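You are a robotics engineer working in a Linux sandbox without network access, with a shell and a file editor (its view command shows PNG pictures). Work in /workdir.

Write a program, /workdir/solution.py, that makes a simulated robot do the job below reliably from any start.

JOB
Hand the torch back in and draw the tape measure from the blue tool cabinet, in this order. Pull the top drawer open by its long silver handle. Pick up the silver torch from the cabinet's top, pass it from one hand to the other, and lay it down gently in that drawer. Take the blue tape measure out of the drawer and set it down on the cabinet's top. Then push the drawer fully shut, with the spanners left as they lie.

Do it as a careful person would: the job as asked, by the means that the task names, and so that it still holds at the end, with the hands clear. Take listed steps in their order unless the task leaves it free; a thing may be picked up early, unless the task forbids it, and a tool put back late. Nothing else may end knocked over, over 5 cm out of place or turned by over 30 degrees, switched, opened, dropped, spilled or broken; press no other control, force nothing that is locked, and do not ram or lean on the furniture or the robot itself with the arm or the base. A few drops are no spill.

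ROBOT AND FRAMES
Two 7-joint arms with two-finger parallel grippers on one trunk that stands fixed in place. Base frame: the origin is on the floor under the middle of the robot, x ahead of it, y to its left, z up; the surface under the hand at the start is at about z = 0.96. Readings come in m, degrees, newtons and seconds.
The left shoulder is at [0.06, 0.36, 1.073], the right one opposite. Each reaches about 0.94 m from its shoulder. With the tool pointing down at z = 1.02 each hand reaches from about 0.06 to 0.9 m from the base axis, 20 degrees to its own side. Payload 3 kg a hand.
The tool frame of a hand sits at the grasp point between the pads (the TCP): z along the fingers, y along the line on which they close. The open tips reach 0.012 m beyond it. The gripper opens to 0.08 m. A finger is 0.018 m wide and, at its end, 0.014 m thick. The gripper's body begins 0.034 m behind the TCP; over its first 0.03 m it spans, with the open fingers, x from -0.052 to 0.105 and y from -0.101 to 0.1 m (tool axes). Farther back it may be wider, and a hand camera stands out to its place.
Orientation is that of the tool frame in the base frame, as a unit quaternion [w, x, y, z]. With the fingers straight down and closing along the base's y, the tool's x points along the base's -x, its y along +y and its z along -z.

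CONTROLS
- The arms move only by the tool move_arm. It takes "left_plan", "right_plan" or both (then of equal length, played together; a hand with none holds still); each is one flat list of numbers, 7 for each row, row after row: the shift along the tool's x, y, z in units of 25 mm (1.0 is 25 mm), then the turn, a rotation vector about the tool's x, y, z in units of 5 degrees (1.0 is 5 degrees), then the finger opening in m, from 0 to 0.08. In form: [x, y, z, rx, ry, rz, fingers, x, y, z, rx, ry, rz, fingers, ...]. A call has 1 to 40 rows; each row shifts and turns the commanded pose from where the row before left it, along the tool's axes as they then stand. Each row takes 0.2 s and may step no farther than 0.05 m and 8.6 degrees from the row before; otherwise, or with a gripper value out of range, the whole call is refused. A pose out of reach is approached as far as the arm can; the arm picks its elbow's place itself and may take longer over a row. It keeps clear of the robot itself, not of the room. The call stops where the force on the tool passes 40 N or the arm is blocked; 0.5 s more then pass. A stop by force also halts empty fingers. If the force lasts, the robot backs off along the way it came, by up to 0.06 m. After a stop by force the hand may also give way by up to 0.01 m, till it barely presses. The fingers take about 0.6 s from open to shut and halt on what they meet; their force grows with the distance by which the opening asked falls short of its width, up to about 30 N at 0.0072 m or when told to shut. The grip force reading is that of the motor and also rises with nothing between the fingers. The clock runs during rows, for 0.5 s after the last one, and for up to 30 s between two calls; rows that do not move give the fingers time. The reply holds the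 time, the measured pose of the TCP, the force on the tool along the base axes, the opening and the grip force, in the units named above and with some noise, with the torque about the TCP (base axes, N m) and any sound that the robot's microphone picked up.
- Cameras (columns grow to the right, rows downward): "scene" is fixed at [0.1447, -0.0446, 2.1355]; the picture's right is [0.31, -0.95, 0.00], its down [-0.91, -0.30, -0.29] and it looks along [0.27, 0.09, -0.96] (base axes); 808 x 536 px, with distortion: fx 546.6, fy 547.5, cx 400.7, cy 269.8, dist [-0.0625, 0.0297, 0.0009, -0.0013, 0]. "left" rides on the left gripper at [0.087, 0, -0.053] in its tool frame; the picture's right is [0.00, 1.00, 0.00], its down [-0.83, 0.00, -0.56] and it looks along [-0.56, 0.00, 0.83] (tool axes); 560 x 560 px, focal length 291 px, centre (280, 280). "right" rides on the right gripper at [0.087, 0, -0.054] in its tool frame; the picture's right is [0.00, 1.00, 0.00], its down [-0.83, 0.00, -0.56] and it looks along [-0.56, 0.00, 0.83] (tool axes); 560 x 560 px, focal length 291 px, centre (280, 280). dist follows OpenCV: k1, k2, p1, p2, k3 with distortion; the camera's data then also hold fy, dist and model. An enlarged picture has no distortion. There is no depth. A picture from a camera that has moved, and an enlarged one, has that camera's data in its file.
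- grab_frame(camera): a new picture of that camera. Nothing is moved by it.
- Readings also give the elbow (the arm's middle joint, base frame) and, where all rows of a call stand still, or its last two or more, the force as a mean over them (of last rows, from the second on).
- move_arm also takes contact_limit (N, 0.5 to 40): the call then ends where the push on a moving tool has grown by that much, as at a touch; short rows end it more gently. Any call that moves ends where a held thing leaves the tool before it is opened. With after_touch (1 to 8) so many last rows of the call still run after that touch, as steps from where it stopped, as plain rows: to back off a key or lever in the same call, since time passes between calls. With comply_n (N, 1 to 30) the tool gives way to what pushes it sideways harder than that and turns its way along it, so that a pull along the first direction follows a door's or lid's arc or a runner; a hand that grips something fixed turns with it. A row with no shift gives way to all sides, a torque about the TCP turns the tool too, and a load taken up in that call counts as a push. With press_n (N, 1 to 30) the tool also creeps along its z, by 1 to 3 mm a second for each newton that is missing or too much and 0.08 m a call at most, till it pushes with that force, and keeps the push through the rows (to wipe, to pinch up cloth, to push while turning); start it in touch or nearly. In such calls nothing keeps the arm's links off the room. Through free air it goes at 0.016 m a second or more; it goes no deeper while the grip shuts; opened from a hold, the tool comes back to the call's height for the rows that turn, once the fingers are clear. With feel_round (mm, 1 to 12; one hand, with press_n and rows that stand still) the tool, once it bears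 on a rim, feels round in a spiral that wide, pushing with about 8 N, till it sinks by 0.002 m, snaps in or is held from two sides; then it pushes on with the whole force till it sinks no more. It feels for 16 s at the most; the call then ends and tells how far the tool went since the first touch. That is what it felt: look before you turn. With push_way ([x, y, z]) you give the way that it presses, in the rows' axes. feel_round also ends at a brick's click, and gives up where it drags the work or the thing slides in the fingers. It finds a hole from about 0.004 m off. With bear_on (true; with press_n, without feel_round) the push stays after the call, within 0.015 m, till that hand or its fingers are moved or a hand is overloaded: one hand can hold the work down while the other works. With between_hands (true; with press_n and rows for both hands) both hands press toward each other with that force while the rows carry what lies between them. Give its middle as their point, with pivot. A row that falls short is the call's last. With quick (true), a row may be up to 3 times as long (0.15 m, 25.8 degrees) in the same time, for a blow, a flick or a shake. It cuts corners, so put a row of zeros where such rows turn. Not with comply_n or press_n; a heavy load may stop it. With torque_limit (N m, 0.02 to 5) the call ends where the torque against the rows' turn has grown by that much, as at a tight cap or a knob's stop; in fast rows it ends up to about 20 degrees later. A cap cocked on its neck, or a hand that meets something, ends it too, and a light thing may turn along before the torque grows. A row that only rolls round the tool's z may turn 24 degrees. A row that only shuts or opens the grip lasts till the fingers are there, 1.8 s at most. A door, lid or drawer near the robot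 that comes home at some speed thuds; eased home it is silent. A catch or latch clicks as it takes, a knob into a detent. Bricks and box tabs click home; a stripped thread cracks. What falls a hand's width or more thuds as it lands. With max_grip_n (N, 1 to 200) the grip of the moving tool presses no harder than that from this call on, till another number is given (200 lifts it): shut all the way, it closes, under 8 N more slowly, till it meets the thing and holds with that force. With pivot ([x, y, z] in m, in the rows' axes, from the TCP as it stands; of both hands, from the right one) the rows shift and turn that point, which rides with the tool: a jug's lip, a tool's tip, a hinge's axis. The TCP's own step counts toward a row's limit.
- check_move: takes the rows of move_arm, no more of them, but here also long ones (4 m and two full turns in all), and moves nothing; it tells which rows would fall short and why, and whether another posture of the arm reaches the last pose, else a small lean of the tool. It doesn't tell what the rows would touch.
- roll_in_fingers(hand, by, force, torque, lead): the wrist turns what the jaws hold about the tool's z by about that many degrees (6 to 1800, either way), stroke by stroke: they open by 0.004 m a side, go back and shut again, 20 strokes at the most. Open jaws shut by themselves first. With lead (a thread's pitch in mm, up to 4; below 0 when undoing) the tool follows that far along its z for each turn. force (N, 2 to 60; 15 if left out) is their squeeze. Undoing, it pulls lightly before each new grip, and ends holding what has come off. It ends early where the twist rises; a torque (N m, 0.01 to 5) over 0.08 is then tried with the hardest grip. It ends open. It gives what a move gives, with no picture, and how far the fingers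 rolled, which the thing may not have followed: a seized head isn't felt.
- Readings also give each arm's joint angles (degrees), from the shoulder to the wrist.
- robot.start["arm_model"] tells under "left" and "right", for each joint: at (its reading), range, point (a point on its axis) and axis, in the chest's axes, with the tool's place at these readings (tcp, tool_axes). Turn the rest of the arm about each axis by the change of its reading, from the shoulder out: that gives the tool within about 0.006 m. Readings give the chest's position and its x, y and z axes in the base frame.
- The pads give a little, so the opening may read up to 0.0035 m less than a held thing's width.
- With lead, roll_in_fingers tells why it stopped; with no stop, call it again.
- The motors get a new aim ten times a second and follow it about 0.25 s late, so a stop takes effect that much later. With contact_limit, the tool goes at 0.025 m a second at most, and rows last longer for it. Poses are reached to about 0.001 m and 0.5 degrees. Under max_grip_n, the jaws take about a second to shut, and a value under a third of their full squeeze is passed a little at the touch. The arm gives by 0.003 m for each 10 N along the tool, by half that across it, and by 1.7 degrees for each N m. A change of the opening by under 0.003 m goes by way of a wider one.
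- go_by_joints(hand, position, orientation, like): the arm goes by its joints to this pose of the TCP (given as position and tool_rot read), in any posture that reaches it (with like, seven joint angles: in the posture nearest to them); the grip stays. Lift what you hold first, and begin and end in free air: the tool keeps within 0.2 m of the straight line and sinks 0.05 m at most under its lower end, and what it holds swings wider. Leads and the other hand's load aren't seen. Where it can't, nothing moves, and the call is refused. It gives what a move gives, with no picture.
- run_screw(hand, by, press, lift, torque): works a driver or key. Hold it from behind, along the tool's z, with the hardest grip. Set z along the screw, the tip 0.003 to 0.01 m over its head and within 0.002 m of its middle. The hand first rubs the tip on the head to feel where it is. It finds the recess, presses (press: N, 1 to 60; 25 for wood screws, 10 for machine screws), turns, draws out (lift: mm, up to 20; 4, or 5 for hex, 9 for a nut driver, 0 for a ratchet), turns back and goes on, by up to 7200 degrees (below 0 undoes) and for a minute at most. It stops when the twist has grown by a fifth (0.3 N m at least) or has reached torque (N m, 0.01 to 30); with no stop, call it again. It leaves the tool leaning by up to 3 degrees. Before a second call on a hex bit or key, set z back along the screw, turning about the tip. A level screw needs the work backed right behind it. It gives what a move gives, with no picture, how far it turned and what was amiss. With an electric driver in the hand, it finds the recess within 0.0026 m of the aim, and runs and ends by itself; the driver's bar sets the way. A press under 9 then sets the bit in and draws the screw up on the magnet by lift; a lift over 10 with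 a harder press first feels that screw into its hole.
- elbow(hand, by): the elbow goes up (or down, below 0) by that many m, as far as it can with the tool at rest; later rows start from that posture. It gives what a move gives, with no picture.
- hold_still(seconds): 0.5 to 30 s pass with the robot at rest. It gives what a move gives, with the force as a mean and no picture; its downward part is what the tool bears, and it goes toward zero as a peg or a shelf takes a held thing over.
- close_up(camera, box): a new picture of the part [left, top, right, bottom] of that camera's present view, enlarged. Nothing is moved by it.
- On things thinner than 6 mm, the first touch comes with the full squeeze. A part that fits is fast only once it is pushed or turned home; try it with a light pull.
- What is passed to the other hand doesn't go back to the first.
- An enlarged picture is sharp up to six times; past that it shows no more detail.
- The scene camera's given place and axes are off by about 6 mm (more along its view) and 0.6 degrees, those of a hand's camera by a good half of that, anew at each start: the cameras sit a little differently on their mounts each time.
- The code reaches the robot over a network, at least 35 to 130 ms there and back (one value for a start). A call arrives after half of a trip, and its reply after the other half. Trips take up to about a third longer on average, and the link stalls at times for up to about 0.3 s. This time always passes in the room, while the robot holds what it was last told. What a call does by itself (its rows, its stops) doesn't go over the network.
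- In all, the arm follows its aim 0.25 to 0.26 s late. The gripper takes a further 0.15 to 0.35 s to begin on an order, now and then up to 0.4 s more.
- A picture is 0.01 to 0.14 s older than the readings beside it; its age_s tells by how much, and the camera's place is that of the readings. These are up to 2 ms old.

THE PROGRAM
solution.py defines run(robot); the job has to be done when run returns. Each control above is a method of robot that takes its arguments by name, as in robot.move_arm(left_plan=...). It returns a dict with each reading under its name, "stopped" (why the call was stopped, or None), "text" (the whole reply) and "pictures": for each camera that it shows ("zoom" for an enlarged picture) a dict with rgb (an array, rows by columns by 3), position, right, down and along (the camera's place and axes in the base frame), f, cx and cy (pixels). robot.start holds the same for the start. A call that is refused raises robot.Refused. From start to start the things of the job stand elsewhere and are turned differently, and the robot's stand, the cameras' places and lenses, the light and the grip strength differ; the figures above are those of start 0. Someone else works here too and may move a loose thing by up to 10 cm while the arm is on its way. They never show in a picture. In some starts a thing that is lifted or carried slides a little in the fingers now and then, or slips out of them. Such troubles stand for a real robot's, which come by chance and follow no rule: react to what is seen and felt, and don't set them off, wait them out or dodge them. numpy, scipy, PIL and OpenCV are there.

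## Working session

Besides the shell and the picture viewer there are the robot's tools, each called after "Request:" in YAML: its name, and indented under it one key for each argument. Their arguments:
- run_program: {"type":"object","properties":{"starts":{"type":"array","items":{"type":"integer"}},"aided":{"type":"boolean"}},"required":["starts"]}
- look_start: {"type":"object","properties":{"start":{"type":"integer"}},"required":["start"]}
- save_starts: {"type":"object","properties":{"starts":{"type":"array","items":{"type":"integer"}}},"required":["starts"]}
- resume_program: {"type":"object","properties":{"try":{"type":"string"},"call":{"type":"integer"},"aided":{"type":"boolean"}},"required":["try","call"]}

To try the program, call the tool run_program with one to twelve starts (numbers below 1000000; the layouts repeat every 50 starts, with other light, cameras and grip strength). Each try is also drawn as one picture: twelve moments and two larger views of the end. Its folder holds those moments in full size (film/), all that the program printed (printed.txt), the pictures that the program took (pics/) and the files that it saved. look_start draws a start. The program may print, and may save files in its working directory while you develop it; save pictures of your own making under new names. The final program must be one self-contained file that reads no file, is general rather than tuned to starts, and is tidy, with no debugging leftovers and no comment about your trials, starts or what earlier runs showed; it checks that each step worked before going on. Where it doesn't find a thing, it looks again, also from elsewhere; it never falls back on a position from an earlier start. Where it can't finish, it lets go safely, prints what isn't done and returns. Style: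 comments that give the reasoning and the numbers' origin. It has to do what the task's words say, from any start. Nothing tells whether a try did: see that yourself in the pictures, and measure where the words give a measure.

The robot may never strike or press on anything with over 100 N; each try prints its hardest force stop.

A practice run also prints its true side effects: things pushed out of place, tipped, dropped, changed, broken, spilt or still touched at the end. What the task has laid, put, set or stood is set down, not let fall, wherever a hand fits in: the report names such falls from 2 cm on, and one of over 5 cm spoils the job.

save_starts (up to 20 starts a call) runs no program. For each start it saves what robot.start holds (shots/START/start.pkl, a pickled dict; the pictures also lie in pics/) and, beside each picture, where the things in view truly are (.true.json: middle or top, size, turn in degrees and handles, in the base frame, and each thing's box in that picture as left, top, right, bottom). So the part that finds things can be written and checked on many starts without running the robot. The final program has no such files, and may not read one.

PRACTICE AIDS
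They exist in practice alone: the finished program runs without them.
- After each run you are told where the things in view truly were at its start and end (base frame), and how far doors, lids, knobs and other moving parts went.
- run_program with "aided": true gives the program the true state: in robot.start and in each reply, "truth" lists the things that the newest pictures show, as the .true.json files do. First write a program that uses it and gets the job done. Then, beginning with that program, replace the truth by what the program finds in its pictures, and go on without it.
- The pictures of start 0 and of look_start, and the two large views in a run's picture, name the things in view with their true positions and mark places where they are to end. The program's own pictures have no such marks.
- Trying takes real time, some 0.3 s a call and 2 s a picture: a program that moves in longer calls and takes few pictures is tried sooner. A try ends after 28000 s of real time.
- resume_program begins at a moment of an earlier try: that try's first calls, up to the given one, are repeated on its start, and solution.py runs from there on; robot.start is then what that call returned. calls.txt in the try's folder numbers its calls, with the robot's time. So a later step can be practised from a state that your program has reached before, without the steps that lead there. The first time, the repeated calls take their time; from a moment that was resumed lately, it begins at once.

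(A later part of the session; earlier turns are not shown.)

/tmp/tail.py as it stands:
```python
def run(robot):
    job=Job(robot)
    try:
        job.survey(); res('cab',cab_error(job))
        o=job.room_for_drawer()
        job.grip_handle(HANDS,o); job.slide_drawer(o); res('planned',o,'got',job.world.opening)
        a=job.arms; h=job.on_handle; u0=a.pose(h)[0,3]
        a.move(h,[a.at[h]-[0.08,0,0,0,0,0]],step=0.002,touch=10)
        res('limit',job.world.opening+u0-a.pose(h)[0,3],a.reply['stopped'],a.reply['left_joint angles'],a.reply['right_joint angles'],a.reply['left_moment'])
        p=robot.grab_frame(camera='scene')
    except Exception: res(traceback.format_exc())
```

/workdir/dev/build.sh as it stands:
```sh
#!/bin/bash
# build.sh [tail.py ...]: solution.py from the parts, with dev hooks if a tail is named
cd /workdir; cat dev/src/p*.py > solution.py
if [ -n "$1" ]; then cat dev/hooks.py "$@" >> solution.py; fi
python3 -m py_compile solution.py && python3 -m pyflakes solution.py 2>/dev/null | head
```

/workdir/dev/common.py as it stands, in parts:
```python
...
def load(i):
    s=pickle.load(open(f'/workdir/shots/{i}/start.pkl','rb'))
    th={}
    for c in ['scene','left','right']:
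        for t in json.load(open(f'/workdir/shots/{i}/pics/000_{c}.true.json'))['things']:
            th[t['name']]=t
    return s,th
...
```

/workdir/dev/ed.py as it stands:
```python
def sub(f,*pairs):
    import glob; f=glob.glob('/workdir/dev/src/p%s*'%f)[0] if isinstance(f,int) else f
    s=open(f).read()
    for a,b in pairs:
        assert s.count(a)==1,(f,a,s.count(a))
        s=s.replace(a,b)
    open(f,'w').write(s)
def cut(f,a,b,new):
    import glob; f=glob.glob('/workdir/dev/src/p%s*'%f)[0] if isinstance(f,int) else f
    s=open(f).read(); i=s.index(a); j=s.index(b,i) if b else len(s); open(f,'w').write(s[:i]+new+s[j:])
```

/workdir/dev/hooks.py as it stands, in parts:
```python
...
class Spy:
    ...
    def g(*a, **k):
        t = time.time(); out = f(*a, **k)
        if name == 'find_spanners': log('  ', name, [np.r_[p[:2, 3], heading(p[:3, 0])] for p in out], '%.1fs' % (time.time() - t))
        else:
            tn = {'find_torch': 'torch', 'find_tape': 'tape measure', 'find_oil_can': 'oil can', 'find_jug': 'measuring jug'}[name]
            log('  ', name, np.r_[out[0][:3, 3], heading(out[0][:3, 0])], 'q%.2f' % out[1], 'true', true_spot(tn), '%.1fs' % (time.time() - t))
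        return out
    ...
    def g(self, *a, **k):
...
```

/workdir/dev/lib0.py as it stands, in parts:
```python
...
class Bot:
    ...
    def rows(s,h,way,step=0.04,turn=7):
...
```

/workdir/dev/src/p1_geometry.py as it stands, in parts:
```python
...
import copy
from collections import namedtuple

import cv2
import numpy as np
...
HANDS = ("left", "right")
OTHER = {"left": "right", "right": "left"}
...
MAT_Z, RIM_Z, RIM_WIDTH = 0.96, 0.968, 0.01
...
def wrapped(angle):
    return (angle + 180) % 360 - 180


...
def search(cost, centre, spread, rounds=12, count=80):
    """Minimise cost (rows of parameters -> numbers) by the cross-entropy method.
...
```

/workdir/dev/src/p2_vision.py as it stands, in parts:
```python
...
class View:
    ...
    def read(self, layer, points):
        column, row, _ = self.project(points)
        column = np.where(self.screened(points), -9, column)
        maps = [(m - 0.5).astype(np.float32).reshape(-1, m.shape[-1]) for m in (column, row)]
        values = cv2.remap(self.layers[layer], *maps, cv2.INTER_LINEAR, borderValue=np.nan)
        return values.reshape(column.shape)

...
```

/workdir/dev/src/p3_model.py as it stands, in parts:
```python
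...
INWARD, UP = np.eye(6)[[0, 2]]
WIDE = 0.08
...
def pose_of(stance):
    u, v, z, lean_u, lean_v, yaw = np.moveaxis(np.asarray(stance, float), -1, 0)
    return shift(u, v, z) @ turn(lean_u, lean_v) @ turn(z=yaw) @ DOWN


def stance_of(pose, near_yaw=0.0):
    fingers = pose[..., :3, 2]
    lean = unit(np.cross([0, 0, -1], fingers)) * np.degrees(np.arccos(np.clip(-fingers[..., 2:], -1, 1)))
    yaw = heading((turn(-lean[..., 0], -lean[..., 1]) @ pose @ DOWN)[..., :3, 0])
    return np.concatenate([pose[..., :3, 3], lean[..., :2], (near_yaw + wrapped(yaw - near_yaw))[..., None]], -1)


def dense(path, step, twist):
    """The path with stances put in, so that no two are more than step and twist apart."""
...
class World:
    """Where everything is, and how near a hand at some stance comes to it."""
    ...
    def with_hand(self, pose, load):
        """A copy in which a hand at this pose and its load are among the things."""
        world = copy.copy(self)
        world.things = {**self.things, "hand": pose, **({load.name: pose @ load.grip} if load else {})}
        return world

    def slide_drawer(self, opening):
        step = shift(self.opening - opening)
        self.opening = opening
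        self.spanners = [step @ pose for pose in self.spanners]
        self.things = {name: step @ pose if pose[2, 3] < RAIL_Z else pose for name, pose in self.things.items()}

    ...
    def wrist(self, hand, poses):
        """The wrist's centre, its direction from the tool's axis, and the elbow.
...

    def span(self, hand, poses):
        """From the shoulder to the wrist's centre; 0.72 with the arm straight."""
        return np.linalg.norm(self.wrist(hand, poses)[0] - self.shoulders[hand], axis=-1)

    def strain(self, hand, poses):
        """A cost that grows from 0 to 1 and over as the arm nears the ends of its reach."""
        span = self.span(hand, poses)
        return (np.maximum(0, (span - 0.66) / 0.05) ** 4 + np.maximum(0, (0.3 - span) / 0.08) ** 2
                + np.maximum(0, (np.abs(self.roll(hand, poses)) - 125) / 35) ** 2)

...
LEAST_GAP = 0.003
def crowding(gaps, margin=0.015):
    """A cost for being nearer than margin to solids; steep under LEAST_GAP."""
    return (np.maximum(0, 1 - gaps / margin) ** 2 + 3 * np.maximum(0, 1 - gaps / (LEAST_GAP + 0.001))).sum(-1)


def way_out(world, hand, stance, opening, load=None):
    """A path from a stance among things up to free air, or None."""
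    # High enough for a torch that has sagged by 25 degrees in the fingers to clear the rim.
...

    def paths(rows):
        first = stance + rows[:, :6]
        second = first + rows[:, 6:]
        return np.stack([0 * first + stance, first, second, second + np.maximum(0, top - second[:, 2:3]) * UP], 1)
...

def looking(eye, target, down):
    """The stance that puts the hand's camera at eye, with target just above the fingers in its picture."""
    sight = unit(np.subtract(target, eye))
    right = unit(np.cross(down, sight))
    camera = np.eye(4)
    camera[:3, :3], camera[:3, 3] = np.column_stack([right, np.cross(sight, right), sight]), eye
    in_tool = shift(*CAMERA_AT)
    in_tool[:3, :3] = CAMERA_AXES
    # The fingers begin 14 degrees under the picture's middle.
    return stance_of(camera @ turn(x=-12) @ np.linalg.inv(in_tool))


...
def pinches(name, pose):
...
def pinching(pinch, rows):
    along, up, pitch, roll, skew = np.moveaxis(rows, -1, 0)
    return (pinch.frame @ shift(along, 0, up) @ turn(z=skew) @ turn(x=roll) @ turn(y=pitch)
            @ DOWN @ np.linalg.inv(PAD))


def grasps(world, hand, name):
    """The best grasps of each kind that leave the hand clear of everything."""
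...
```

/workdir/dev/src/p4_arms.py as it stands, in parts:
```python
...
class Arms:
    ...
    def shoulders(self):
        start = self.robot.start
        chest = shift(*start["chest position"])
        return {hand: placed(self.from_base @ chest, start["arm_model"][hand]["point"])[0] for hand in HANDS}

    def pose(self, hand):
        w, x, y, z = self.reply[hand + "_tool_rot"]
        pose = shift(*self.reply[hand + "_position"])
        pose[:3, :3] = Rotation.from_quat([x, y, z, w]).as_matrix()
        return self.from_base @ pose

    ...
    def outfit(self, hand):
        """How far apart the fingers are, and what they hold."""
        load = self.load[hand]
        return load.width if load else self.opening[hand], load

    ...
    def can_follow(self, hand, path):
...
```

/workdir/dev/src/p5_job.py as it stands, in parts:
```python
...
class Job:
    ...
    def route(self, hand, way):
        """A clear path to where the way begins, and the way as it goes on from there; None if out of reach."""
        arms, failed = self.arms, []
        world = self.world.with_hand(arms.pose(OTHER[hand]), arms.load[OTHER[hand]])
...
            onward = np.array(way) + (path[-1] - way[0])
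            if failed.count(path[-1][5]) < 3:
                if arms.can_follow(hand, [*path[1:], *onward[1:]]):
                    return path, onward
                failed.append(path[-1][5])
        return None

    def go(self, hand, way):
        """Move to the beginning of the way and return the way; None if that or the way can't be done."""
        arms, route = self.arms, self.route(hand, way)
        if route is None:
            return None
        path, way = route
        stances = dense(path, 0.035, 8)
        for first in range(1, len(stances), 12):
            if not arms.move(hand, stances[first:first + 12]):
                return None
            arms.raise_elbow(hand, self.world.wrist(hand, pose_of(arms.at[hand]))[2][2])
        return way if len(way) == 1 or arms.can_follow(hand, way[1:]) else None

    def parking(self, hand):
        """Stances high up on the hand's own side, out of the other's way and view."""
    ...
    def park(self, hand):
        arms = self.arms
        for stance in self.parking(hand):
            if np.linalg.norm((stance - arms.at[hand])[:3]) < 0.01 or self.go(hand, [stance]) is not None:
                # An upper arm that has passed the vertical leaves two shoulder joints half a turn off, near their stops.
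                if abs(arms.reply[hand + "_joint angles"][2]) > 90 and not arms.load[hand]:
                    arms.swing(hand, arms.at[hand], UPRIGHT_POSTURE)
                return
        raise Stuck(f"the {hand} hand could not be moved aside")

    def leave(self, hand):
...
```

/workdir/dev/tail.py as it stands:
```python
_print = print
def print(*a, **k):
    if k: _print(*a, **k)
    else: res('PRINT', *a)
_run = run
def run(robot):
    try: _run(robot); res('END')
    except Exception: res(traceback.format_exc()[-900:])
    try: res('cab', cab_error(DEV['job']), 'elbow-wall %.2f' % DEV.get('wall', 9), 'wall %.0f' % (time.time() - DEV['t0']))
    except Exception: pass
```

Request:
run_program:
  starts: [39,42,43,44,45,46,47,49]
  aided: true

```text
start 39: the program ran to its end; ended at 496 s after 264 calls; force stops 0; side effects: none; picture: runs/028_start39/film.png
truly, at the start (base frame, m): top tool cabinet drawer middle [0.721, 0.11, 0.872], slid to 0.0 (shut 0.0, open 0.375); torch middle [0.911, 0.309, 0.982], turned -110.0 degrees; tool cabinet top top [0.82, 0.11, 0.96], turned -90.0 degrees; oil can middle [0.661, -0.08, 1.053], turned -80.0 degrees; measuring jug middle [0.95, -0.13, 1.032], turned -60.0 degrees
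truly, at the end (base frame, m): top tool cabinet drawer middle [0.721, 0.11, 0.872], slid to 0.0 (shut 0.0, open 0.375); torch middle [0.735, 0.013, 0.87], turned 9.0 degrees; tape measure middle [0.768, 0.119, 0.993], turned 104.0 degrees; tool cabinet top top [0.82, 0.11, 0.96], turned -90.0 degrees; polisher switch middle [0.615, -0.57, 0.933], turned to 0.0 degrees (shut 0.0, open 90.0)
truly, parts that move: top tool cabinet drawer slides from 0 (shut) to 375 (open) mm: 0 at the start, 0 to 369.1 on the way, 0 at the end; second tool cabinet drawer slides from 0 (shut) to 375 (open) mm: 0 at the start, 0 to 0 on the way, 0 at the end; third tool cabinet drawer slides from 0 (shut) to 375 (open) mm: 0 at the start, 0 to 0 on the way, 0 at the end; fourth tool cabinet drawer slides from 0 (shut) to 375 (open) mm: 0 at the start, 0 to 0 on the way, 0 at the end; polisher switch turns from 0 (shut) to 90 (open) degrees: 0 at the start, 0 to 0 on the way, 0 at the end

start 42: the program ran to its end; ended at 247 s after 132 calls; force stops 0; side effects: none; picture: runs/028_start42/film.png
truly, at the start (base frame, m): top tool cabinet drawer middle [0.621, 0.01, 0.872], slid to 0.0 (shut 0.0, open 0.375); torch middle [0.599, 0.295, 0.982], turned 16.0 degrees; tool cabinet top top [0.72, 0.01, 0.96], turned -90.0 degrees; oil can middle [0.62, -0.246, 1.053], turned -80.0 degrees; measuring jug middle [0.85, -0.23, 1.032], turned -60.0 degrees
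truly, at the end (base frame, m): top tool cabinet drawer middle [0.621, 0.01, 0.872], slid to 0.0 (shut 0.0, open 0.375); torch middle [0.623, 0.101, 0.874], turned 179.0 degrees; tape measure middle [0.673, 0.013, 0.993], turned -121.0 degrees; tool cabinet top top [0.72, 0.01, 0.96], turned -90.0 degrees; polisher switch middle [0.515, -0.67, 0.933], turned to 0.0 degrees (shut 0.0, open 90.0)
truly, parts that move: top tool cabinet drawer slides from 0 (shut) to 375 (open) mm: 0 at the start, 0 to 326.1 on the way, 0 at the end; vice screw bar turns from 0 (shut) to 200 (open) degrees: 0 at the start, 0 to 0 on the way, 0 at the end; polisher switch turns from 0 (shut) to 90 (open) degrees: 0 at the start, 0 to 0 on the way, 0 at the end

start 43: the program ran to its end; ended at 198 s after 110 calls; force stops 0; side effects: none; picture: runs/028_start43/film.png
truly, at the start (base frame, m): top tool cabinet drawer middle [0.621, -0.04, 0.872], slid to 0.0 (shut 0.0, open 0.375); torch middle [0.636, 0.131, 0.982], turned -176.0 degrees; tool cabinet top top [0.72, -0.04, 0.96], turned -90.0 degrees; oil can middle [0.649, -0.23, 1.053], turned -80.0 degrees; measuring jug middle [0.85, -0.28, 1.032], turned -60.0 degrees
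truly, at the end (base frame, m): top tool cabinet drawer middle [0.312, -0.04, 0.872], slid to 0.3094 (shut 0.0, open 0.375); torch middle [0.381, 0.051, 0.868], turned -172.0 degrees; tape measure middle [0.676, -0.033, 0.993], turned 37.0 degrees; tool cabinet top top [0.72, -0.04, 0.96], turned -90.0 degrees; oil can middle [0.649, -0.23, 1.053], turned -80.0 degrees; measuring jug middle [0.85, -0.28, 1.032], turned -60.0 degrees; spanner middle [0.402, -0.207, 0.856], turned 0.0 degrees
truly, parts that move: top tool cabinet drawer slides from 0 (shut) to 375 (open) mm: 0 at the start, 0 to 309.4 on the way, 309.4 at the end; vice screw bar turns from 0 (shut) to 200 (open) degrees: 0 at the start, 0 to 0 on the way, 0 at the end; vice jaw slides from 0 (shut) to 80 (open) mm: 0 at the start, 0 to 0 on the way, 0 at the end

start 44: the program ran to its end; ended at 245 s after 123 calls; force stops 0; side effects: none; picture: runs/028_start44/film.png
truly, at the start (base frame, m): top tool cabinet drawer middle [0.621, -0.04, 0.872], slid to 0.0 (shut 0.0, open 0.375); torch middle [0.55, 0.07, 0.982], turned -115.0 degrees; tool cabinet top top [0.72, -0.04, 0.96], turned -90.0 degrees; oil can middle [0.62, -0.195, 1.053], turned -80.0 degrees; measuring jug middle [0.85, -0.28, 1.032], turned -60.0 degrees
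truly, at the end (base frame, m): top tool cabinet drawer middle [0.621, -0.04, 0.872], slid to -0.0 (shut 0.0, open 0.375); torch middle [0.697, 0.044, 0.869], turned -172.0 degrees; tape measure middle [0.673, -0.04, 0.993], turned 96.0 degrees; tool cabinet top top [0.72, -0.04, 0.96], turned -90.0 degrees; polisher switch middle [0.515, -0.72, 0.933], turned to 0.0 degrees (shut 0.0, open 90.0)
truly, parts that move: top tool cabinet drawer slides from 0 (shut) to 375 (open) mm: 0 at the start, 0 to 306.4 on the way, -0 at the end; polisher switch turns from 0 (shut) to 90 (open) degrees: 0 at the start, 0 to 0 on the way, 0 at the end

start 45: the program ran to its end; ended at 262 s after 136 calls; force stops 0; side effects: none; picture: runs/028_start45/film.png
truly, at the start (base frame, m): top tool cabinet drawer middle [0.621, 0.01, 0.872], slid to 0.0 (shut 0.0, open 0.375); torch middle [0.667, 0.065, 0.982], turned -168.0 degrees; tool cabinet top top [0.72, 0.01, 0.96], turned -90.0 degrees; oil can middle [0.62, -0.22, 1.053], turned -80.0 degrees; measuring jug middle [0.85, -0.23, 1.032], turned -60.0 degrees
truly, at the end (base frame, m): top tool cabinet drawer middle [0.621, 0.01, 0.872], slid to 0.0 (shut 0.0, open 0.375); torch middle [0.627, -0.092, 0.872], turned -170.0 degrees; tape measure middle [0.672, 0.012, 0.993], turned -49.0 degrees; tool cabinet top top [0.72, 0.01, 0.96], turned -90.0 degrees; polisher switch middle [0.515, -0.67, 0.933], turned to 0.0 degrees (shut 0.0, open 90.0)
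truly, parts that move: top tool cabinet drawer slides from 0 (shut) to 375 (open) mm: 0 at the start, 0 to 328.9 on the way, 0 at the end; polisher switch turns from 0 (shut) to 90 (open) degrees: 0 at the start, 0 to 0 on the way, 0 at the end

start 46: the program ran to its end; ended at 283 s after 142 calls; force stops 0; side effects: none; picture: runs/028_start46/film.png
truly, at the start (base frame, m): top tool cabinet drawer middle [0.671, -0.04, 0.872], slid to 0.0 (shut 0.0, open 0.375); torch middle [0.651, 0.207, 0.982], turned 111.0 degrees; tool cabinet top top [0.77, -0.04, 0.96], turned -90.0 degrees; oil can middle [0.67, -0.171, 1.053], turned -80.0 degrees
truly, at the end (base frame, m): top tool cabinet drawer middle [0.671, -0.04, 0.872], slid to 0.0 (shut 0.0, open 0.375); torch middle [0.678, 0.06, 0.87], turned -178.0 degrees; tape measure middle [0.715, -0.003, 0.993], turned -122.0 degrees; tool cabinet top top [0.77, -0.04, 0.96], turned -90.0 degrees; polisher switch middle [0.565, -0.72, 0.933], turned to 0.0 degrees (shut 0.0, open 90.0)
truly, parts that move: top tool cabinet drawer slides from 0 (shut) to 375 (open) mm: 0 at the start, 0 to 359.9 on the way, 0 at the end; vice screw bar turns from 0 (shut) to 200 (open) degrees: 0 at the start, 0 to 0 on the way, 0 at the end; vice jaw slides from 0 (shut) to 80 (open) mm: 0 at the start, 0 to 0 on the way, 0 at the end; polisher switch turns from 0 (shut) to 90 (open) degrees: 0 at the start, 0 to 0 on the way, 0 at the end

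start 47: the program ran to its end; ended at 245 s after 118 calls; force stops 0; side effects: none; picture: runs/028_start47/film.png
truly, at the start (base frame, m): top tool cabinet drawer middle [0.621, 0.01, 0.872], slid to 0.0 (shut 0.0, open 0.375); torch middle [0.661, 0.082, 0.982], turned 78.0 degrees; tool cabinet top top [0.72, 0.01, 0.96], turned -90.0 degrees; oil can middle [0.579, -0.18, 1.053], turned -80.0 degrees; measuring jug middle [0.85, -0.23, 1.032], turned -60.0 degrees; second tool cabinet drawer middle [0.621, 0.01, 0.779], slid to 0.0 (shut 0.0, open 0.375)
truly, at the end (base frame, m): top tool cabinet drawer middle [0.621, 0.01, 0.872], slid to 0.0 (shut 0.0, open 0.375); torch middle [0.625, 0.087, 0.869], turned 177.0 degrees; tape measure middle [0.675, 0.022, 0.993], turned -134.0 degrees; tool cabinet top top [0.72, 0.01, 0.96], turned -90.0 degrees; polisher switch middle [0.515, -0.67, 0.933], turned to 0.0 degrees (shut 0.0, open 90.0)
truly, parts that move: top tool cabinet drawer slides from 0 (shut) to 375 (open) mm: 0 at the start, 0 to 334.3 on the way, 0 at the end; second tool cabinet drawer slides from 0 (shut) to 375 (open) mm: 0 at the start, 0 to 0 on the way, 0 at the end; vice screw bar turns from 0 (shut) to 200 (open) degrees: 0 at the start, 0 to 0 on the way, 0 at the end; vice jaw slides from 0 (shut) to 80 (open) mm: 0 at the start, 0 to 0 on the way, 0 at the end; polisher switch turns from 0 (shut) to 90 (open) degrees: 0 at the start, 0 to 0 on the way, 0 at the end

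start 49: the program ran to its end; ended at 247 s after 127 calls; force stops 0; side effects: none; picture: runs/028_start49/film.png
truly, at the start (base frame, m): top tool cabinet drawer middle [0.671, 0.01, 0.872], slid to 0.0 (shut 0.0, open 0.375); torch middle [0.868, 0.133, 0.982], turned 72.0 degrees; tool cabinet top top [0.77, 0.01, 0.96], turned -90.0 degrees; oil can middle [0.727, -0.18, 1.053], turned -80.0 degrees; measuring jug middle [0.9, -0.23, 1.032], turned -60.0 degrees
truly, at the end (base frame, m): top tool cabinet drawer middle [0.671, 0.01, 0.872], slid to 0.0002 (shut 0.0, open 0.375); torch middle [0.703, 0.107, 0.87], turned -177.0 degrees; tape measure middle [0.716, 0.016, 0.993], turned -128.0 degrees; tool cabinet top top [0.77, 0.01, 0.96], turned -90.0 degrees; polisher switch middle [0.565, -0.67, 0.933], turned to 0.0 degrees (shut 0.0, open 90.0)
truly, parts that move: top tool cabinet drawer slides from 0 (shut) to 375 (open) mm: 0 at the start, 0 to 370.1 on the way, 0.2 at the end; vice screw bar turns from 0 (shut) to 200 (open) degrees: 0 at the start, 0 to 0 on the way, 0 at the end; vice jaw slides from 0 (shut) to 80 (open) mm: 0 at the start, 0 to 0 on the way, 0 at the end; polisher switch turns from 0 (shut) to 90 (open) degrees: 0 at the start, 0 to 0 on the way, 0 at the end
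```

```bash
cd /workdir && dev/sm 28
```

```text
== 028_start39
   open 0.369 depth 0.007 lat 0.078 yaw 106 err [2. 0.]
   #68 SLIP L [0.154 0.128 1.048]
   #90 SLIP L [0.149 0.129 1.048]
   #112 SLIP L [0.123 0.145 1.046]
   #151 t266 R n2 [-0.203 -0.092 1.058] [0. 3. -179.] w0.0180 F [-0.5, -0.3, 0.7] ['heard: thud']
   #151 inhand [16.8 -3.4 183.5] yaw 2.7 tilt 122 M [0.0
   #153 SLIP R [-0.203 -0.091 1.055]
   #207 SLIP L [-0.142 0.071 0.933]
== 028_start42
   open 0.326 depth -0.111 lat -0.080 yaw -123 err [-0. 1.]
== 028_start43
   open 0.310 depth -0.111 lat -0.088 yaw 38 err [1. 1.]
   PRINT Stopped: the right hand could not be moved aside. Not done: shut the drawer.
   PRINT The hands could not be taken clear: the right hand could not be moved aside.
== 028_start44
   open 0.306 depth -0.226 lat -0.145 yaw 96 err [1. 1.]
   #71 inhand [2.1 -3.6 18.8] yaw -4.5 tilt 87 M [-0.09
   #75 inhand [-2. -3.5 3.8] yaw -3.2 tilt 90 M [0.06, 
== 028_start45
   open 0.329 depth -0.150 lat 0.069 yaw -48 err [1. -0.]
   #49 SLIP R [0.123 0.042 1.06]
== 028_start46
   open 0.359 depth -0.010 lat -0.233 yaw -92 err [-0. 1.]
== 028_start47
   open 0.334 depth -0.094 lat -0.240 yaw -146 err [0. -5.]
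   #71 inhand [-5.3 3.7 4.2] yaw -1.7 tilt 80 M [-0.06,
   #75 t151 R n37 [-0.172 0.09 0.885] [0. 5. 180.] w0.0285 F [0.0, -0.8, -2.6] T4 STOP37: touch
   #76 t153 R n10 [-0.172 0.09 0.877] [0. 5. 180.] w0.0285 F [1.2, -0.5, -1.2] T5 STOP8: touch
   cab [-0.6 5.77 0.22] elbow-wall 0.31 wall 175
== 028_start49
   open 0.370 depth -0.148 lat -0.249 yaw -151 err [-1. 1.]
```

```bash
cd /workdir && dev/lg 43 'draw_tape' 190 | sed -E 's/ w[0-9.]+ F \[[^]]*\]//' | grep -v 'note\|look_again\|inhand\|<< now' | sed -n '12,34p' | cut -c1-130; dev/lg 39 '^#14[5-9]' 190 | grep -v 'note\|look_again\|<< now' | head -14 | cut -c1-150
```

```text
#101 t184 R n17 [-0.112 -0.089 1.058] [-0. 0. 37.] q [63 -29 -25 147 -14 61 10] 
>> set_down ['right'] wall 131
#103 t188 R n12 [0.114 -0.031 1.179] [-0. 0. 37.] q [57 12 -33 89 7 81 -13] 
#104 t189 R n4 [0.183 0.006 1.078] [-0. 0. 37.] q [53 31 -34 80 17 75 -18] 
#106 t193 R n16 [0.182 0.006 1.008] [-0. 0. 37.] q [53 33 -32 86 18 66 -19] T4 
#107 t195 R n10 [0.182 0.006 1.004] [-0. 0. 37.] q [52 33 -31 86 18 66 -19] T3 STOP6: touch
#108 t196 R n3 [0.183 0.006 1.004] [-0. 0. 37.] q [52 33 -31 86 18 66 -19] 
>> leave ['right'] wall 140
#109 t198 R n8 [0.183 0.006 1.074] [-0. 0. 37.] q [52 30 -31 80 16 74 -17] 
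 state shut_drawer call 110
>> shut_drawer [] wall 142
RES PRINT Stopped: the right hand could not be moved aside. Not done: shut the drawer.
RES PRINT The hands could not be taken clear: the right hand could not be moved aside.
RES END
RES cab [-0.75 1.27 -0.02] elbow-wall 0.25 wall 143
#145 t256 L n7 [0.104 0.217 1.121] [-34. 21. -34.] w0.0800 F [0.2, -0.4, -0.1] q [-31 36 36 69 15 101 -30] 
#147 t260 L n12 [-0.154 0.428 1.244] [-11. 7. 8.] w0.0800 F [-0.3, 0.0, 0.4] q [-53 -20 20 111 12 99 -26] 
#148 t262 L n6 [-0.266 0.525 1.301] [0. 0. 26.] w0.0800 F [0.4, -0.6, -0.7] q [-62 -30 11 114 5 96 -25] 
>> set_down ['right'] wall 188
#150 t265 R n12 [-0.174 -0.074 1.058] [3. 1. 179.] w0.0282 F [-0.7, -0.3, -1.7] q [36 -3 11 125 4 57 -134] 
 inhand [0.8 -2.9 3.1] yaw 2.3 tilt 122 M [-0.01, -0.07, 0.02] pics []
#151 t266 R n2 [-0.203 -0.092 1.058] [0. 3. -179.] w0.0180 F [-0.5, -0.3, 0.7] q [36 -6 12 128 4 61 -136] ['heard: thud']
 inhand [16.8 -3.4 183.5] yaw 2.7 tilt 122 M [0.0, 0.02, 0.02] pics []
#153 t267 R n37 [-0.203 -0.091 1.055] [0. 3. -179.] w0.0000 F [-0.1, 0.2, -0.1] q [36 -6 12 128 4 60 -136] T4 STOP3: the held thing left the tool
 inhand [18.2 2.2 182.3] yaw 3.7 tilt 108 M [0.0, 0.01, 0.0] pics []
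>> after_drop [] wall 192
RES PRINT the torch slipped out of the right hand; looking for it
>> leave ['right'] wall 192
#154 t270 R n10 [-0.203 -0.091 1.125] [0. 3. -179.] w0.0201 F [-0.2, 0.2, -0.2] q [36 -10 12 121 5 71 -136] 
```

```bash
cd /workdir && cat > /tmp/e.py <<'EOF'
exec(open('dev/ed.py').read())
cut(3,"def way_out(","def looking(",'''class Passage:
    """Judges paths of one hand, with its fingers this far apart and this load, from a stance on."""

    def __init__(self, world, hand, stance, opening, load):
        self.world, self.hand, self.outfit = world, hand, (opening, load)
        self.outset = world.gaps(hand, pose_of(stance), opening, load)
        # What is touched at the outset, as the ground under a load, only must not be come nearer to.
        self.leeway = np.maximum(0, LEAST_GAP + 0.001 - self.outset)

    def gaps(self, poses):
        return self.world.gaps(self.hand, poses, *self.outfit) + self.leeway

    def least_gap(self, path, step):
        return self.gaps(pose_of(dense(path, step, 450 * step))).min()

    def cost(self, paths, margin):
        """For a stack of paths: their crowding, the arm's strain and their length."""
        steps = np.diff(paths, axis=1)
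        poses = pose_of(paths[:, :-1, None] + np.linspace(0.125, 1, 8)[:, None] * steps[:, :, None])
        trouble = crowding(self.gaps(poses), margin) + self.world.strain(self.hand, poses)
        return (trouble.max((1, 2)) + trouble.mean((1, 2)) + 1.5 * np.linalg.norm(steps[..., :3], axis=-1).sum(1)
                + np.linalg.norm(steps[..., 3:], axis=-1).sum(1) / 100)


def way_out(world, hand, stance, opening, load=None):
    """A path from a stance among things up to free air, or None."""
    passage = Passage(world, hand, stance, opening, load)
    # High enough for a torch that has sagged by 25 degrees in the fingers to clear the rim.
    top = max(stance[2] + 0.07, RIM_Z + 0.09)

    def paths(rows):
        first = stance + rows[:, :6]
        second = first + rows[:, 6:]
        return np.stack([0 * first + stance, first, second, second + np.maximum(0, top - second[:, 2:3]) * UP], 1)

    def cost(rows):
        return passage.cost(paths(rows), 0.015)

    # Straight up, back along the fingers, and level towards the robot as from under the top.
    back = -pose_of(stance)[:3, 2]
    guesses = np.array([[*first, 0, 0, 0, *second, 0, 0, 0] for first, second in (
        ((0, 0, 0.02), (0, 0, 0.03)), (0.03 * back, 0.04 * back), ((-0.05, 0, 0.002), (-0.09, 0, 0.02)))])
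    guesses = guesses[np.argsort(cost(guesses))]
    if passage.least_gap(paths(guesses)[0], 0.006) >= np.clip(passage.outset.min() - 0.0005, LEAST_GAP, 0.01):
        return paths(guesses)[0]
    for guess in guesses:
        row, _ = search(cost, guess, [0.015, 0.015, 0.008, 4, 4, 5, 0.025, 0.025, 0.015, 5, 5, 8], rounds=14, count=64)
        if passage.least_gap(paths(row[None])[0], 0.006) >= LEAST_GAP:
            return paths(row[None])[0]
    return None


def free_routes(world, hand, start, goal, opening, load=None):
    """Clear paths through free air, the plainest and lowest first: what is carried low can't fall far."""
    passage = Passage(world, hand, start, opening, load)
    at_ends = passage.gaps(pose_of([start, goal])).min() - 0.001
    if at_ends < LEAST_GAP - 0.001:
        return

    def overhead(end, rise, corner):
        """Up, over and down; over means straight, or round either corner of the rectangle between the two."""
        level = 0 if rise is None else min(1.33, max(start[2], end[2]) + rise)
        a, b = (stance + max(0, level - stance[2]) * UP for stance in (start, end))
        return np.array([start, a, a + (b - a) * [*corner, 0.5, 0.5, 0.5, 0.5], b, end])

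    def winding(end):
        roll = world.roll(hand, pose_of(dense([start, end], 0.05, 10)))
        # A jump in the roll means that the last joint would have to pass its stop.
        return np.abs(np.diff(roll)).max() > 90, abs(end[5] - start[5])

    turned = wrapped(goal[5] - start[5])
    ends = sorted((np.r_[goal[:5], start[5] + angle] for angle in (turned, turned - np.copysign(360, turned))), key=winding)
    ends = [end for end in ends if abs(end[5] - start[5]) < 340]
    for end in ends:
        paths = (overhead(end, rise, corner) for rise in (None, 0, 0.04, 0.1, 0.17, 0.25) for corner in ((0.5, 0.5), (0, 1), (1, 0)))
        yield from islice((path for path in paths if passage.least_gap(path, 0.018) >= min(0.025, at_ends)), 0, 4, 3)
    # Between tall things, or with the arm stretched, the corners have to be searched for.
    for end in ends:
        def bent(rows):
            return overhead(end, 0.05, (0.5, 0.5)) + np.pad(rows.reshape(-1, 3, 6), ((0, 0), (1, 1), (0, 0)))

        row, _ = search(lambda rows: passage.cost(bent(rows), 0.035), np.zeros(18), [0.05, 0.05, 0.04, 5, 5, 12] * 3, count=64)
        if passage.least_gap(bent(row)[0], 0.01) >= min(0.012, at_ends):
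            yield bent(row)[0]


''')
sub(1,("from collections import namedtuple\n","from collections import namedtuple\nfrom itertools import islice\n"))
cut(5,"        arms, failed = self.arms, []","    def go(self",'''        arms = self.arms
        world = self.world.with_hand(arms.pose(OTHER[hand]), arms.load[OTHER[hand]])
        for path in free_routes(world, hand, arms.at[hand], way[0], *arms.outfit(hand)):
            onward = np.array(way) + (path[-1] - way[0])
            if arms.can_follow(hand, [*path[1:], *onward[1:]]):
                return path, onward
        return None

''')
sub(3,('''    def span(self, hand, poses):
        """From the shoulder to the wrist's centre; 0.72 with the arm straight."""
        return np.linalg.norm(self.wrist(hand, poses)[0] - self.shoulders[hand], axis=-1)

''',''),("        span = self.span(hand, poses)\n","        span = np.linalg.norm(self.wrist(hand, poses)[0] - self.shoulders[hand], axis=-1)\n"))
EOF
python3 /tmp/e.py && dev/build.sh dev/tail.py && cat >> dev/off.py <<'EOF'
def load_state(path):
    d=pickle.load(open(path,'rb')); w=World.__new__(World); w.__dict__.update(d['world']); return w,d
EOF
python3 - <<'EOF'
exec(open('/workdir/dev/off.py').read())
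for p in ('028_start43','027_start39'):
    w,d=load_state('/workdir/runs/%s/state_shut_drawer.pkl'%p)
    j=Job.__new__(Job); j.world=w
    for goal in j.parking('right'):
        t=time.time()
        for r in free_routes(w,'right',d['arms']['at']['right'],goal,.08): print(r[1:4,[0,1,2,5]].round(2).tolist(), w.strain('right',pose_of(dense(r,.02,8))).max().round(1))
        print(time.time()-t); break
EOF
```

```text
[[0.18, 0.01, 1.3, 36.6], [0.02, -0.28, 1.3, 8.05], [-0.14, -0.57, 1.3, -20.5]] 9.2
[[0.18, 0.01, 1.33, 36.6], [0.02, -0.28, 1.33, 8.05], [-0.14, -0.57, 1.33, -20.5]] 19.4
[[0.18, 0.01, 1.3, 36.6], [0.02, -0.28, 1.3, 188.05], [-0.14, -0.57, 1.3, 339.5]] 9.2
[[0.18, 0.01, 1.33, 36.6], [0.02, -0.28, 1.33, 188.05], [-0.14, -0.57, 1.33, 339.5]] 19.4
[[0.1, -0.01, 1.2, 19.74], [-0.0, -0.27, 1.26, 4.83], [-0.11, -0.49, 1.3, -8.48]] 0.0
[[0.1, -0.06, 1.24, 52.21], [0.01, -0.22, 1.35, 129.41], [-0.14, -0.55, 1.32, 330.97]] 2.1
1.1938719749450684
[[0.08, -0.01, 1.3, 45.25], [-0.05, -0.32, 1.3, 20.88], [-0.18, -0.62, 1.3, -3.49]] 55.7
[[0.08, -0.01, 1.33, 45.25], [-0.05, -0.32, 1.33, 20.88], [-0.18, -0.62, 1.33, -3.49]] 88.4
[[0.08, -0.01, 1.07, 45.25], [-0.18, -0.01, 1.19, 200.88], [-0.18, -0.62, 1.3, 356.51]] 2.2
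[[0.08, -0.01, 1.3, 45.25], [-0.18, -0.01, 1.3, 200.88], [-0.18, -0.62, 1.3, 356.51]] 55.7
[[-0.0, -0.03, 1.22, 42.32], [-0.06, -0.33, 1.29, 24.58], [-0.14, -0.51, 1.3, 9.49]] 0.4
1.1841979026794434
```

```bash
cd /workdir && cat > /tmp/e.py <<'EOF'
exec(open('dev/ed.py').read())
cut(3,"    turned = wrapped(goal[5] - start[5])","def looking(",'''    def bent(end, rows):
        return overhead(end, 0.05, (0.5, 0.5)) + np.pad(rows.reshape(-1, 3, 6), ((0, 0), (1, 1), (0, 0)))

    turned = wrapped(goal[5] - start[5])
    ends = [np.r_[goal[:5], start[5] + angle] for angle in (turned, turned - np.copysign(360, turned)) if abs(angle) < 340]
    for end in sorted(ends, key=winding):
        paths = (overhead(end, rise, corner) for rise in (None, 0, 0.04, 0.1, 0.17, 0.25)
                 for corner in ((0.5, 0.5), (0, 1), (1, 0)))
        yield from islice((path for path in paths if passage.least_gap(path, 0.018) >= min(0.025, at_ends)), 1)
        # Between tall things, or with the arm stretched or folded, the corners have to be searched for.
        for _ in range(2):
            row, _ = search(lambda rows: passage.cost(bent(end, rows), 0.035), np.zeros(18),
                            [0.05, 0.05, 0.04, 5, 5, 12] * 3, count=64)
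            if passage.least_gap(bent(end, row)[0], 0.01) >= min(0.012, at_ends):
                yield bent(end, row)[0]


''')
EOF
python3 /tmp/e.py && dev/build.sh dev/tail.py
```

```text
(no output)
```

Request:
run_program:
  starts: [0,8,14,27,30,35,48]
  aided: true

```text
start 0: the program ran to its end; ended at 186 s after 95 calls; force stops 0; side effects: none; picture: runs/029_start0/film.png
truly, at the start (base frame, m): top tool cabinet drawer middle [0.571, 0.01, 0.872], slid to 0.0 (shut 0.0, open 0.375); torch middle [0.739, 0.178, 0.982], turned -106.0 degrees; tool cabinet top top [0.67, 0.01, 0.96], turned -90.0 degrees; oil can middle [0.57, -0.23, 1.053], turned -80.0 degrees; measuring jug middle [0.8, -0.23, 1.032], turned -60.0 degrees
truly, at the end (base frame, m): top tool cabinet drawer middle [0.293, 0.01, 0.872], slid to 0.2784 (shut 0.0, open 0.375); torch middle [0.337, 0.104, 0.872], turned 19.0 degrees; top tool cabinet drawer inside top [0.383, 0.01, 0.852], turned -90.0 degrees; tool cabinet top top [0.67, 0.01, 0.96], turned -90.0 degrees; polisher switch middle [0.465, -0.67, 0.933], turned to 0.0 degrees (shut 0.0, open 90.0)
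truly, parts that move: top tool cabinet drawer slides from 0 (shut) to 375 (open) mm: 0 at the start, 0 to 278.4 on the way, 278.4 at the end; polisher switch turns from 0 (shut) to 90 (open) degrees: 0 at the start, 0 to 0 on the way, 0 at the end; second tool cabinet drawer slides from 0 (shut) to 375 (open) mm: 0 at the start, 0 to 0 on the way, 0 at the end; third tool cabinet drawer slides from 0 (shut) to 375 (open) mm: 0 at the start, 0 to 0 on the way, 0 at the end; fourth tool cabinet drawer slides from 0 (shut) to 375 (open) mm: 0 at the start, 0 to 0 on the way, 0 at the end; vice screw bar turns from 0 (shut) to 200 (open) degrees: 0 at the start, 0 to 0 on the way, 0 at the end; vice jaw slides from 0 (shut) to 80 (open) mm: 0 at the start, 0 to 0 on the way, 0 at the end

start 8: the program ran to its end; ended at 190 s after 93 calls; force stops 0; side effects: none; picture: runs/029_start8/film.png
truly, at the start (base frame, m): top tool cabinet drawer middle [0.571, 0.06, 0.872], slid to -0.0 (shut 0.0, open 0.375); torch middle [0.764, 0.035, 0.982], turned -119.0 degrees; tool cabinet top top [0.67, 0.06, 0.96], turned -90.0 degrees; oil can middle [0.57, -0.178, 1.053], turned -80.0 degrees; measuring jug middle [0.8, -0.18, 1.032], turned -60.0 degrees
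truly, at the end (base frame, m): top tool cabinet drawer middle [0.317, 0.06, 0.872], slid to 0.2545 (shut 0.0, open 0.375); torch middle [0.361, 0.144, 0.872], turned -18.0 degrees; top tool cabinet drawer inside top [0.407, 0.06, 0.852], turned -90.0 degrees; tape measure middle [0.466, -0.185, 0.886], turned 61.0 degrees; tool cabinet top top [0.67, 0.06, 0.96], turned -90.0 degrees; polisher switch middle [0.465, -0.62, 0.933], turned to 0.0 degrees (shut 0.0, open 90.0)
truly, parts that move: top tool cabinet drawer slides from 0 (shut) to 375 (open) mm: -0 at the start, -0 to 254.5 on the way, 254.5 at the end; polisher switch turns from 0 (shut) to 90 (open) degrees: 0 at the start, 0 to 0 on the way, 0 at the end

start 14: the program ran to its end; ended at 364 s after 191 calls; force stops 0; side effects: none; picture: runs/029_start14/film.png
truly, at the start (base frame, m): top tool cabinet drawer middle [0.521, 0.11, 0.872], slid to 0.0 (shut 0.0, open 0.375); torch middle [0.489, 0.325, 0.982], turned 100.0 degrees; tool cabinet top top [0.62, 0.11, 0.96], turned -90.0 degrees; oil can middle [0.52, -0.038, 1.053], turned -80.0 degrees; measuring jug middle [0.75, -0.13, 1.032], turned -60.0 degrees
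truly, at the end (base frame, m): top tool cabinet drawer middle [0.321, 0.11, 0.872], slid to 0.2007 (shut 0.0, open 0.375); torch middle [0.352, 0.198, 0.872], turned 26.0 degrees; top tool cabinet drawer inside top [0.41, 0.11, 0.852], turned -90.0 degrees; tool cabinet top top [0.62, 0.11, 0.96], turned -90.0 degrees; polisher switch middle [0.415, -0.57, 0.933], turned to 0.0 degrees (shut 0.0, open 90.0)
truly, parts that move: top tool cabinet drawer slides from 0 (shut) to 375 (open) mm: 0 at the start, 0 to 200.7 on the way, 200.7 at the end; polisher switch turns from 0 (shut) to 90 (open) degrees: 0 at the start, 0 to 0 on the way, 0 at the end; polisher mop turns from 0 (shut) to 360 (open) degrees: 0 at the start, 0 to 0 on the way, 0 at the end

start 27: the program ran to its end; ended at 186 s after 90 calls; force stops 0; side effects: none; picture: runs/029_start27/film.png
truly, at the start (base frame, m): top tool cabinet drawer middle [0.571, 0.01, 0.872], slid to 0.0 (shut 0.0, open 0.375); torch middle [0.568, 0.257, 0.982], turned 101.0 degrees; tool cabinet top top [0.67, 0.01, 0.96], turned -90.0 degrees; oil can middle [0.631, -0.18, 1.053], turned -80.0 degrees; measuring jug middle [0.8, -0.23, 1.032], turned -60.0 degrees
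truly, at the end (base frame, m): top tool cabinet drawer middle [0.293, 0.01, 0.872], slid to 0.2777 (shut 0.0, open 0.375); torch middle [0.338, -0.073, 0.872], turned -18.0 degrees; top tool cabinet drawer inside top [0.383, 0.01, 0.852], turned -90.0 degrees; tool cabinet top top [0.67, 0.01, 0.96], turned -90.0 degrees; polisher switch middle [0.465, -0.67, 0.933], turned to 0.0 degrees (shut 0.0, open 90.0)
truly, parts that move: top tool cabinet drawer slides from 0 (shut) to 375 (open) mm: 0 at the start, 0 to 277.7 on the way, 277.7 at the end; polisher switch turns from 0 (shut) to 90 (open) degrees: 0 at the start, 0 to 0 on the way, 0 at the end; vice jaw slides from 0 (shut) to 80 (open) mm: 0 at the start, 0 to 0 on the way, 0 at the end

start 30: the program ran to its end; ended at 276 s after 143 calls; force stops 0; side effects: none; picture: runs/029_start30/film.png
truly, at the start (base frame, m): top tool cabinet drawer middle [0.517, -0.22, 0.872], slid to 0.0 (shut 0.0, open 0.375); torch middle [0.824, -0.123, 0.982], turned -23.0 degrees; tool cabinet top top [0.587, -0.29, 0.96], turned -135.0 degrees; oil can middle [0.429, -0.401, 1.053], turned -125.0 degrees; measuring jug middle [0.509, -0.552, 1.032], turned -105.0 degrees
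truly, at the end (base frame, m): top tool cabinet drawer middle [0.517, -0.22, 0.872], slid to -0.0 (shut 0.0, open 0.375); torch middle [0.58, -0.161, 0.872], turned 145.0 degrees; tape measure middle [0.555, -0.257, 0.993], turned -77.0 degrees; tool cabinet top top [0.587, -0.29, 0.96], turned -135.0 degrees; measuring jug middle [0.509, -0.552, 1.032], turned -105.0 degrees; oil can middle [0.429, -0.401, 1.053], turned -125.0 degrees
truly, parts that move: top tool cabinet drawer slides from 0 (shut) to 375 (open) mm: 0 at the start, 0 to 367.7 on the way, -0 at the end; second tool cabinet drawer slides from 0 (shut) to 375 (open) mm: 0 at the start, 0 to 0 on the way, 0 at the end; third tool cabinet drawer slides from 0 (shut) to 375 (open) mm: 0 at the start, 0 to 0 on the way, 0 at the end; fourth tool cabinet drawer slides from 0 (shut) to 375 (open) mm: 0 at the start, 0 to 0 on the way, 0 at the end; vice jaw slides from 0 (shut) to 80 (open) mm: 0 at the start, 0 to 0 on the way, 0 at the end; vice screw bar turns from 0 (shut) to 200 (open) degrees: 0 at the start, 0 to 0 on the way, 0 at the end

start 35: the program ran to its end; ended at 339 s after 154 calls; force stops 0; side effects: none; picture: runs/029_start35/film.png
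truly, at the start (base frame, m): top tool cabinet drawer middle [0.621, 0.01, 0.872], slid to 0.0 (shut 0.0, open 0.375); torch middle [0.776, 0.088, 0.982], turned -31.0 degrees; tool cabinet top top [0.72, 0.01, 0.96], turned -90.0 degrees; oil can middle [0.551, -0.18, 1.053], turned -80.0 degrees; measuring jug middle [0.85, -0.23, 1.032], turned -60.0 degrees
truly, at the end (base frame, m): top tool cabinet drawer middle [0.621, 0.01, 0.872], slid to -0.0 (shut 0.0, open 0.375); torch middle [0.699, -0.077, 0.871], turned 170.0 degrees; tape measure middle [0.674, 0.011, 0.993], turned -16.0 degrees; tool cabinet top top [0.72, 0.01, 0.96], turned -90.0 degrees; polisher switch middle [0.515, -0.67, 0.933], turned to 0.0 degrees (shut 0.0, open 90.0)
truly, parts that move: top tool cabinet drawer slides from 0 (shut) to 375 (open) mm: 0 at the start, 0 to 326.7 on the way, -0 at the end; polisher switch turns from 0 (shut) to 90 (open) degrees: 0 at the start, 0 to 0 on the way, 0 at the end

start 48: the program ran to its end; ended at 224 s after 199 calls; force stops 0; side effects: torch is still touched; picture: runs/029_start48/film.png
truly, at the start (base frame, m): top tool cabinet drawer middle [0.503, 0.447, 0.872], slid to 0.0 (shut 0.0, open 0.375); torch middle [0.525, 0.728, 0.982], turned -103.0 degrees; tool cabinet top top [0.573, 0.516, 0.96], turned -45.0 degrees; oil can middle [0.614, 0.333, 1.053], turned -35.0 degrees
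truly, at the end (base frame, m): top tool cabinet drawer middle [0.423, 0.367, 0.872], slid to 0.113 (shut 0.0, open 0.375); torch middle [0.441, 0.443, 1.034], turned -172.0 degrees; tape measure middle [0.341, 0.4, 0.886], turned -177.0 degrees; tool cabinet top top [0.573, 0.516, 0.96], turned -45.0 degrees; oil can middle [0.614, 0.333, 1.053], turned -35.0 degrees; measuring jug middle [0.834, 0.439, 1.032], turned -15.0 degrees
truly, parts that move: top tool cabinet drawer slides from 0 (shut) to 375 (open) mm: 0 at the start, 0 to 113 on the way, 113 at the end; second tool cabinet drawer slides from 0 (shut) to 375 (open) mm: 0 at the start, 0 to 0 on the way, 0 at the end; third tool cabinet drawer slides from 0 (shut) to 375 (open) mm: 0 at the start, 0 to 0 on the way, 0 at the end; fourth tool cabinet drawer slides from 0 (shut) to 375 (open) mm: 0 at the start, 0 to 0 on the way, 0 at the end
```

```bash
cd /workdir && dev/sm 29
```

```text
== 029_start0
   open 0.278 depth 0.066 lat -0.081 yaw 78 err [0. -1.]
   #66 t130 R n12 [0.218 0.023 1.3] [38. 6. 176.] w0.0800 F [0.9, 1.6, 0.7] SHORT
   PRINT Stopped: no hand can get at the tape where it lies. Not done: set the tape measure on the top; shut the drawer.
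== 029_start8
   open 0.254 depth 0.026 lat -0.245 yaw 61 err [1. 1.]
   PRINT Stopped: no hand can get at the tape where it lies. Not done: set the tape measure on the top; shut the drawer.
== 029_start14
   open 0.201 depth 0.173 lat -0.205 yaw -70 err None
   #69 t141 R n12 [0.223 -0.011 1.146] [31. 15. -161.] w0.0801 F [-0.1, 0.9, -0.5] SHORT
   #142 >> look_for ['tape', 'right'] wall 210
   PRINT Stopped: the tape was not found. Not done: set the tape measure on the top; shut the drawer.
== 029_start27
   open 0.278 depth 0.092 lat 0.102 yaw -7 err [3. 3.]
   PRINT Stopped: no hand can get at the tape where it lies. Not done: set the tape measure on the top; shut the drawer.
== 029_start30
   open 0.367 depth -0.005 lat -0.104 yaw -43 err [1. -2.]
   #84 t162 L n6 [-0.206 0.093 0.877] [-0. 5. -175.] w0.0284 F [0.3, 0.3, -1.9] T5 STOP5: touch
   #120 REFUSED go_by_joints it found no way there; nothing moved
   #120 REFUSED go_by_joints it found no way there; nothing moved
   #120 REFUSED go_by_joints it found no way there; nothing moved
   #120 REFUSED go_by_joints it found no way there; nothing moved
   #120 REFUSED go_by_joints it found no way there; nothing moved
   #120 REFUSED go_by_joints it found no way there; nothing moved
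   #120 REFUSED go_by_joints it found no way there; nothing moved
   #120 REFUSED go_by_joints it found no way there; nothing moved
== 029_start35
   open 0.327 depth 0.042 lat 0.112 yaw -22 err [0. 2.]
== 029_start48
   open 0.113 depth -0.015 lat 0.083 yaw 138 err [-6. -1.] spanners 0
   #61 SLIP L [0.199 0.127 1.051]
   PRINT Stopped: the torch could not be set down. Not done: pass the torch on and lay it in the drawer; set the tape measure on the top; shut the drawer.
   PRINT The hands could not be taken clear: the torch could not be set down.
```

```bash
cd /workdir && cat > dev/t5.py <<'EOF'
exec(open('/workdir/dev/off.py').read())
for s,o in ((0,.278),(0,.290),(8,.254),(8,.284),(27,.278),(27,.290),(35,.327),(35,.34)):
    w,d=load_state('/workdir/runs/029_start%d/state_draw_tape.pkl'%s); w.slide_drawer(o); pose=w.things['tape']
    print('start',s,o,pose[:2,3],'present',['%s %.1f'%(g.hand[0],g.cost) for h in HANDS for g in grasps(w,h,'tape')])
    out=[]
    for k,p in enumerate(pinches('tape',pose)):
        op=min(WIDE,p.width+.016)
        def cost(rows):
            P=pinching(p,rows); g=w.gaps('right',P,op)
            return -np.minimum(g.min(-1),.008)*1000+15*np.maximum(0,np.linalg.norm(rows[:,:2]/p.face,axis=1)-.9)*3+w.strain('right',P)*.3+(rows[:,3]/20)**2+(rows[:,4]/20)**2
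        best=min((search(cost,[0,0.005,pi,0,0],[.01,.006,8,5,8],rounds=25,count=120) for pi in (40,55,70,80,85)),key=lambda f:f[1])
        P=pinching(p,best[0]); g=w.gaps('right',P,op)
        if g.min()>-.004: print('   ',k,'w',p.width,best[0],'gap %.4f'%g.min(),np.argsort(g)[:3],stance_of(P))
EOF
python3 dev/t5.py
```

```text
start 0 0.278 [ 0.066 -0.083] present []
    1 w 0.072 [ 0.015  0.002 71.195  1.142  9.179] gap 0.0024 [20 16  0] [  0.048  -0.079   0.888  -3.543 -71.111 178.354]
start 0 0.29 [ 0.054 -0.083] present ['l 5.9', 'r 6.3']
    1 w 0.072 [ 0.015  0.    68.642  1.835  3.138] gap 0.0035 [16  0  1] [  0.036  -0.079   0.886 -11.003 -67.766 172.748]
    3 w 0.036 [  0.022   0.007  76.323  -3.888 -41.468] gap -0.0034 [16  0 21] [   0.047   -0.106    0.893   46.836  -60.304 -146.166]
start 8 0.254 [ 0.028 -0.244] present []
    1 w 0.072 [ 0.015  0.004 70.515  6.802 -7.864] gap 0.0022 [10 16  0] [  0.011  -0.236   0.89  -40.46  -57.927 152.278]
start 8 0.284 [-0.002 -0.244] present []
    1 w 0.072 [ 0.013  0.007 49.384  5.477  4.472] gap 0.0030 [16 10  0] [ -0.017  -0.237   0.895 -20.869 -45.005 162.323]
start 27 0.278 [0.094 0.105] present []
    3 w 0.036 [ 0.025  0.012 79.235 -0.594 11.717] gap -0.0021 [ 0  3 21] [   0.066    0.107    0.897    9.234  -78.696 -173.912]
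start 27 0.29 [0.082 0.105] present []
    3 w 0.036 [ 0.028  0.004 73.204 -2.238  9.581] gap 0.0019 [ 0  1 21] [   0.052    0.107    0.89     6.532  -72.926 -177.219]
start 35 0.327 [0.042 0.114] present ['l 3.3', 'l 2.8', 'r 3.2', 'r 2.8']
    0 w 0.072 [ -0.      0.009  79.425  -4.215 -28.753] gap -0.0002 [16  1  0] [   0.04     0.112    0.895   55.031  -57.312 -140.451]
    3 w 0.036 [ 0.027  0.008 64.658  6.766  5.084] gap 0.0068 [ 0 16 21] [  0.014   0.123   0.894 -18.206 -62.239 171.173]
start 35 0.34 [0.029 0.114] present ['l 2.7', 'l 2.3', 'r 2.7', 'r 2.3']
    0 w 0.072 [ -0.001   0.009  79.268  -5.295 -21.183] gap 0.0001 [ 0 16  1] [   0.027    0.112    0.895   62.178  -49.241 -133.766]
    1 w 0.072 [ 0.001 -0.001 72.142  2.433 56.424] gap -0.0032 [16  9  0] [  0.027   0.118   0.885 -57.29  -43.872 130.001]
    3 w 0.036 [ 0.028 -0.003 55.603  2.322  3.956] gap 0.0074 [16  0 21] [  0.      0.123   0.884 -15.175 -53.526 166.985]
```

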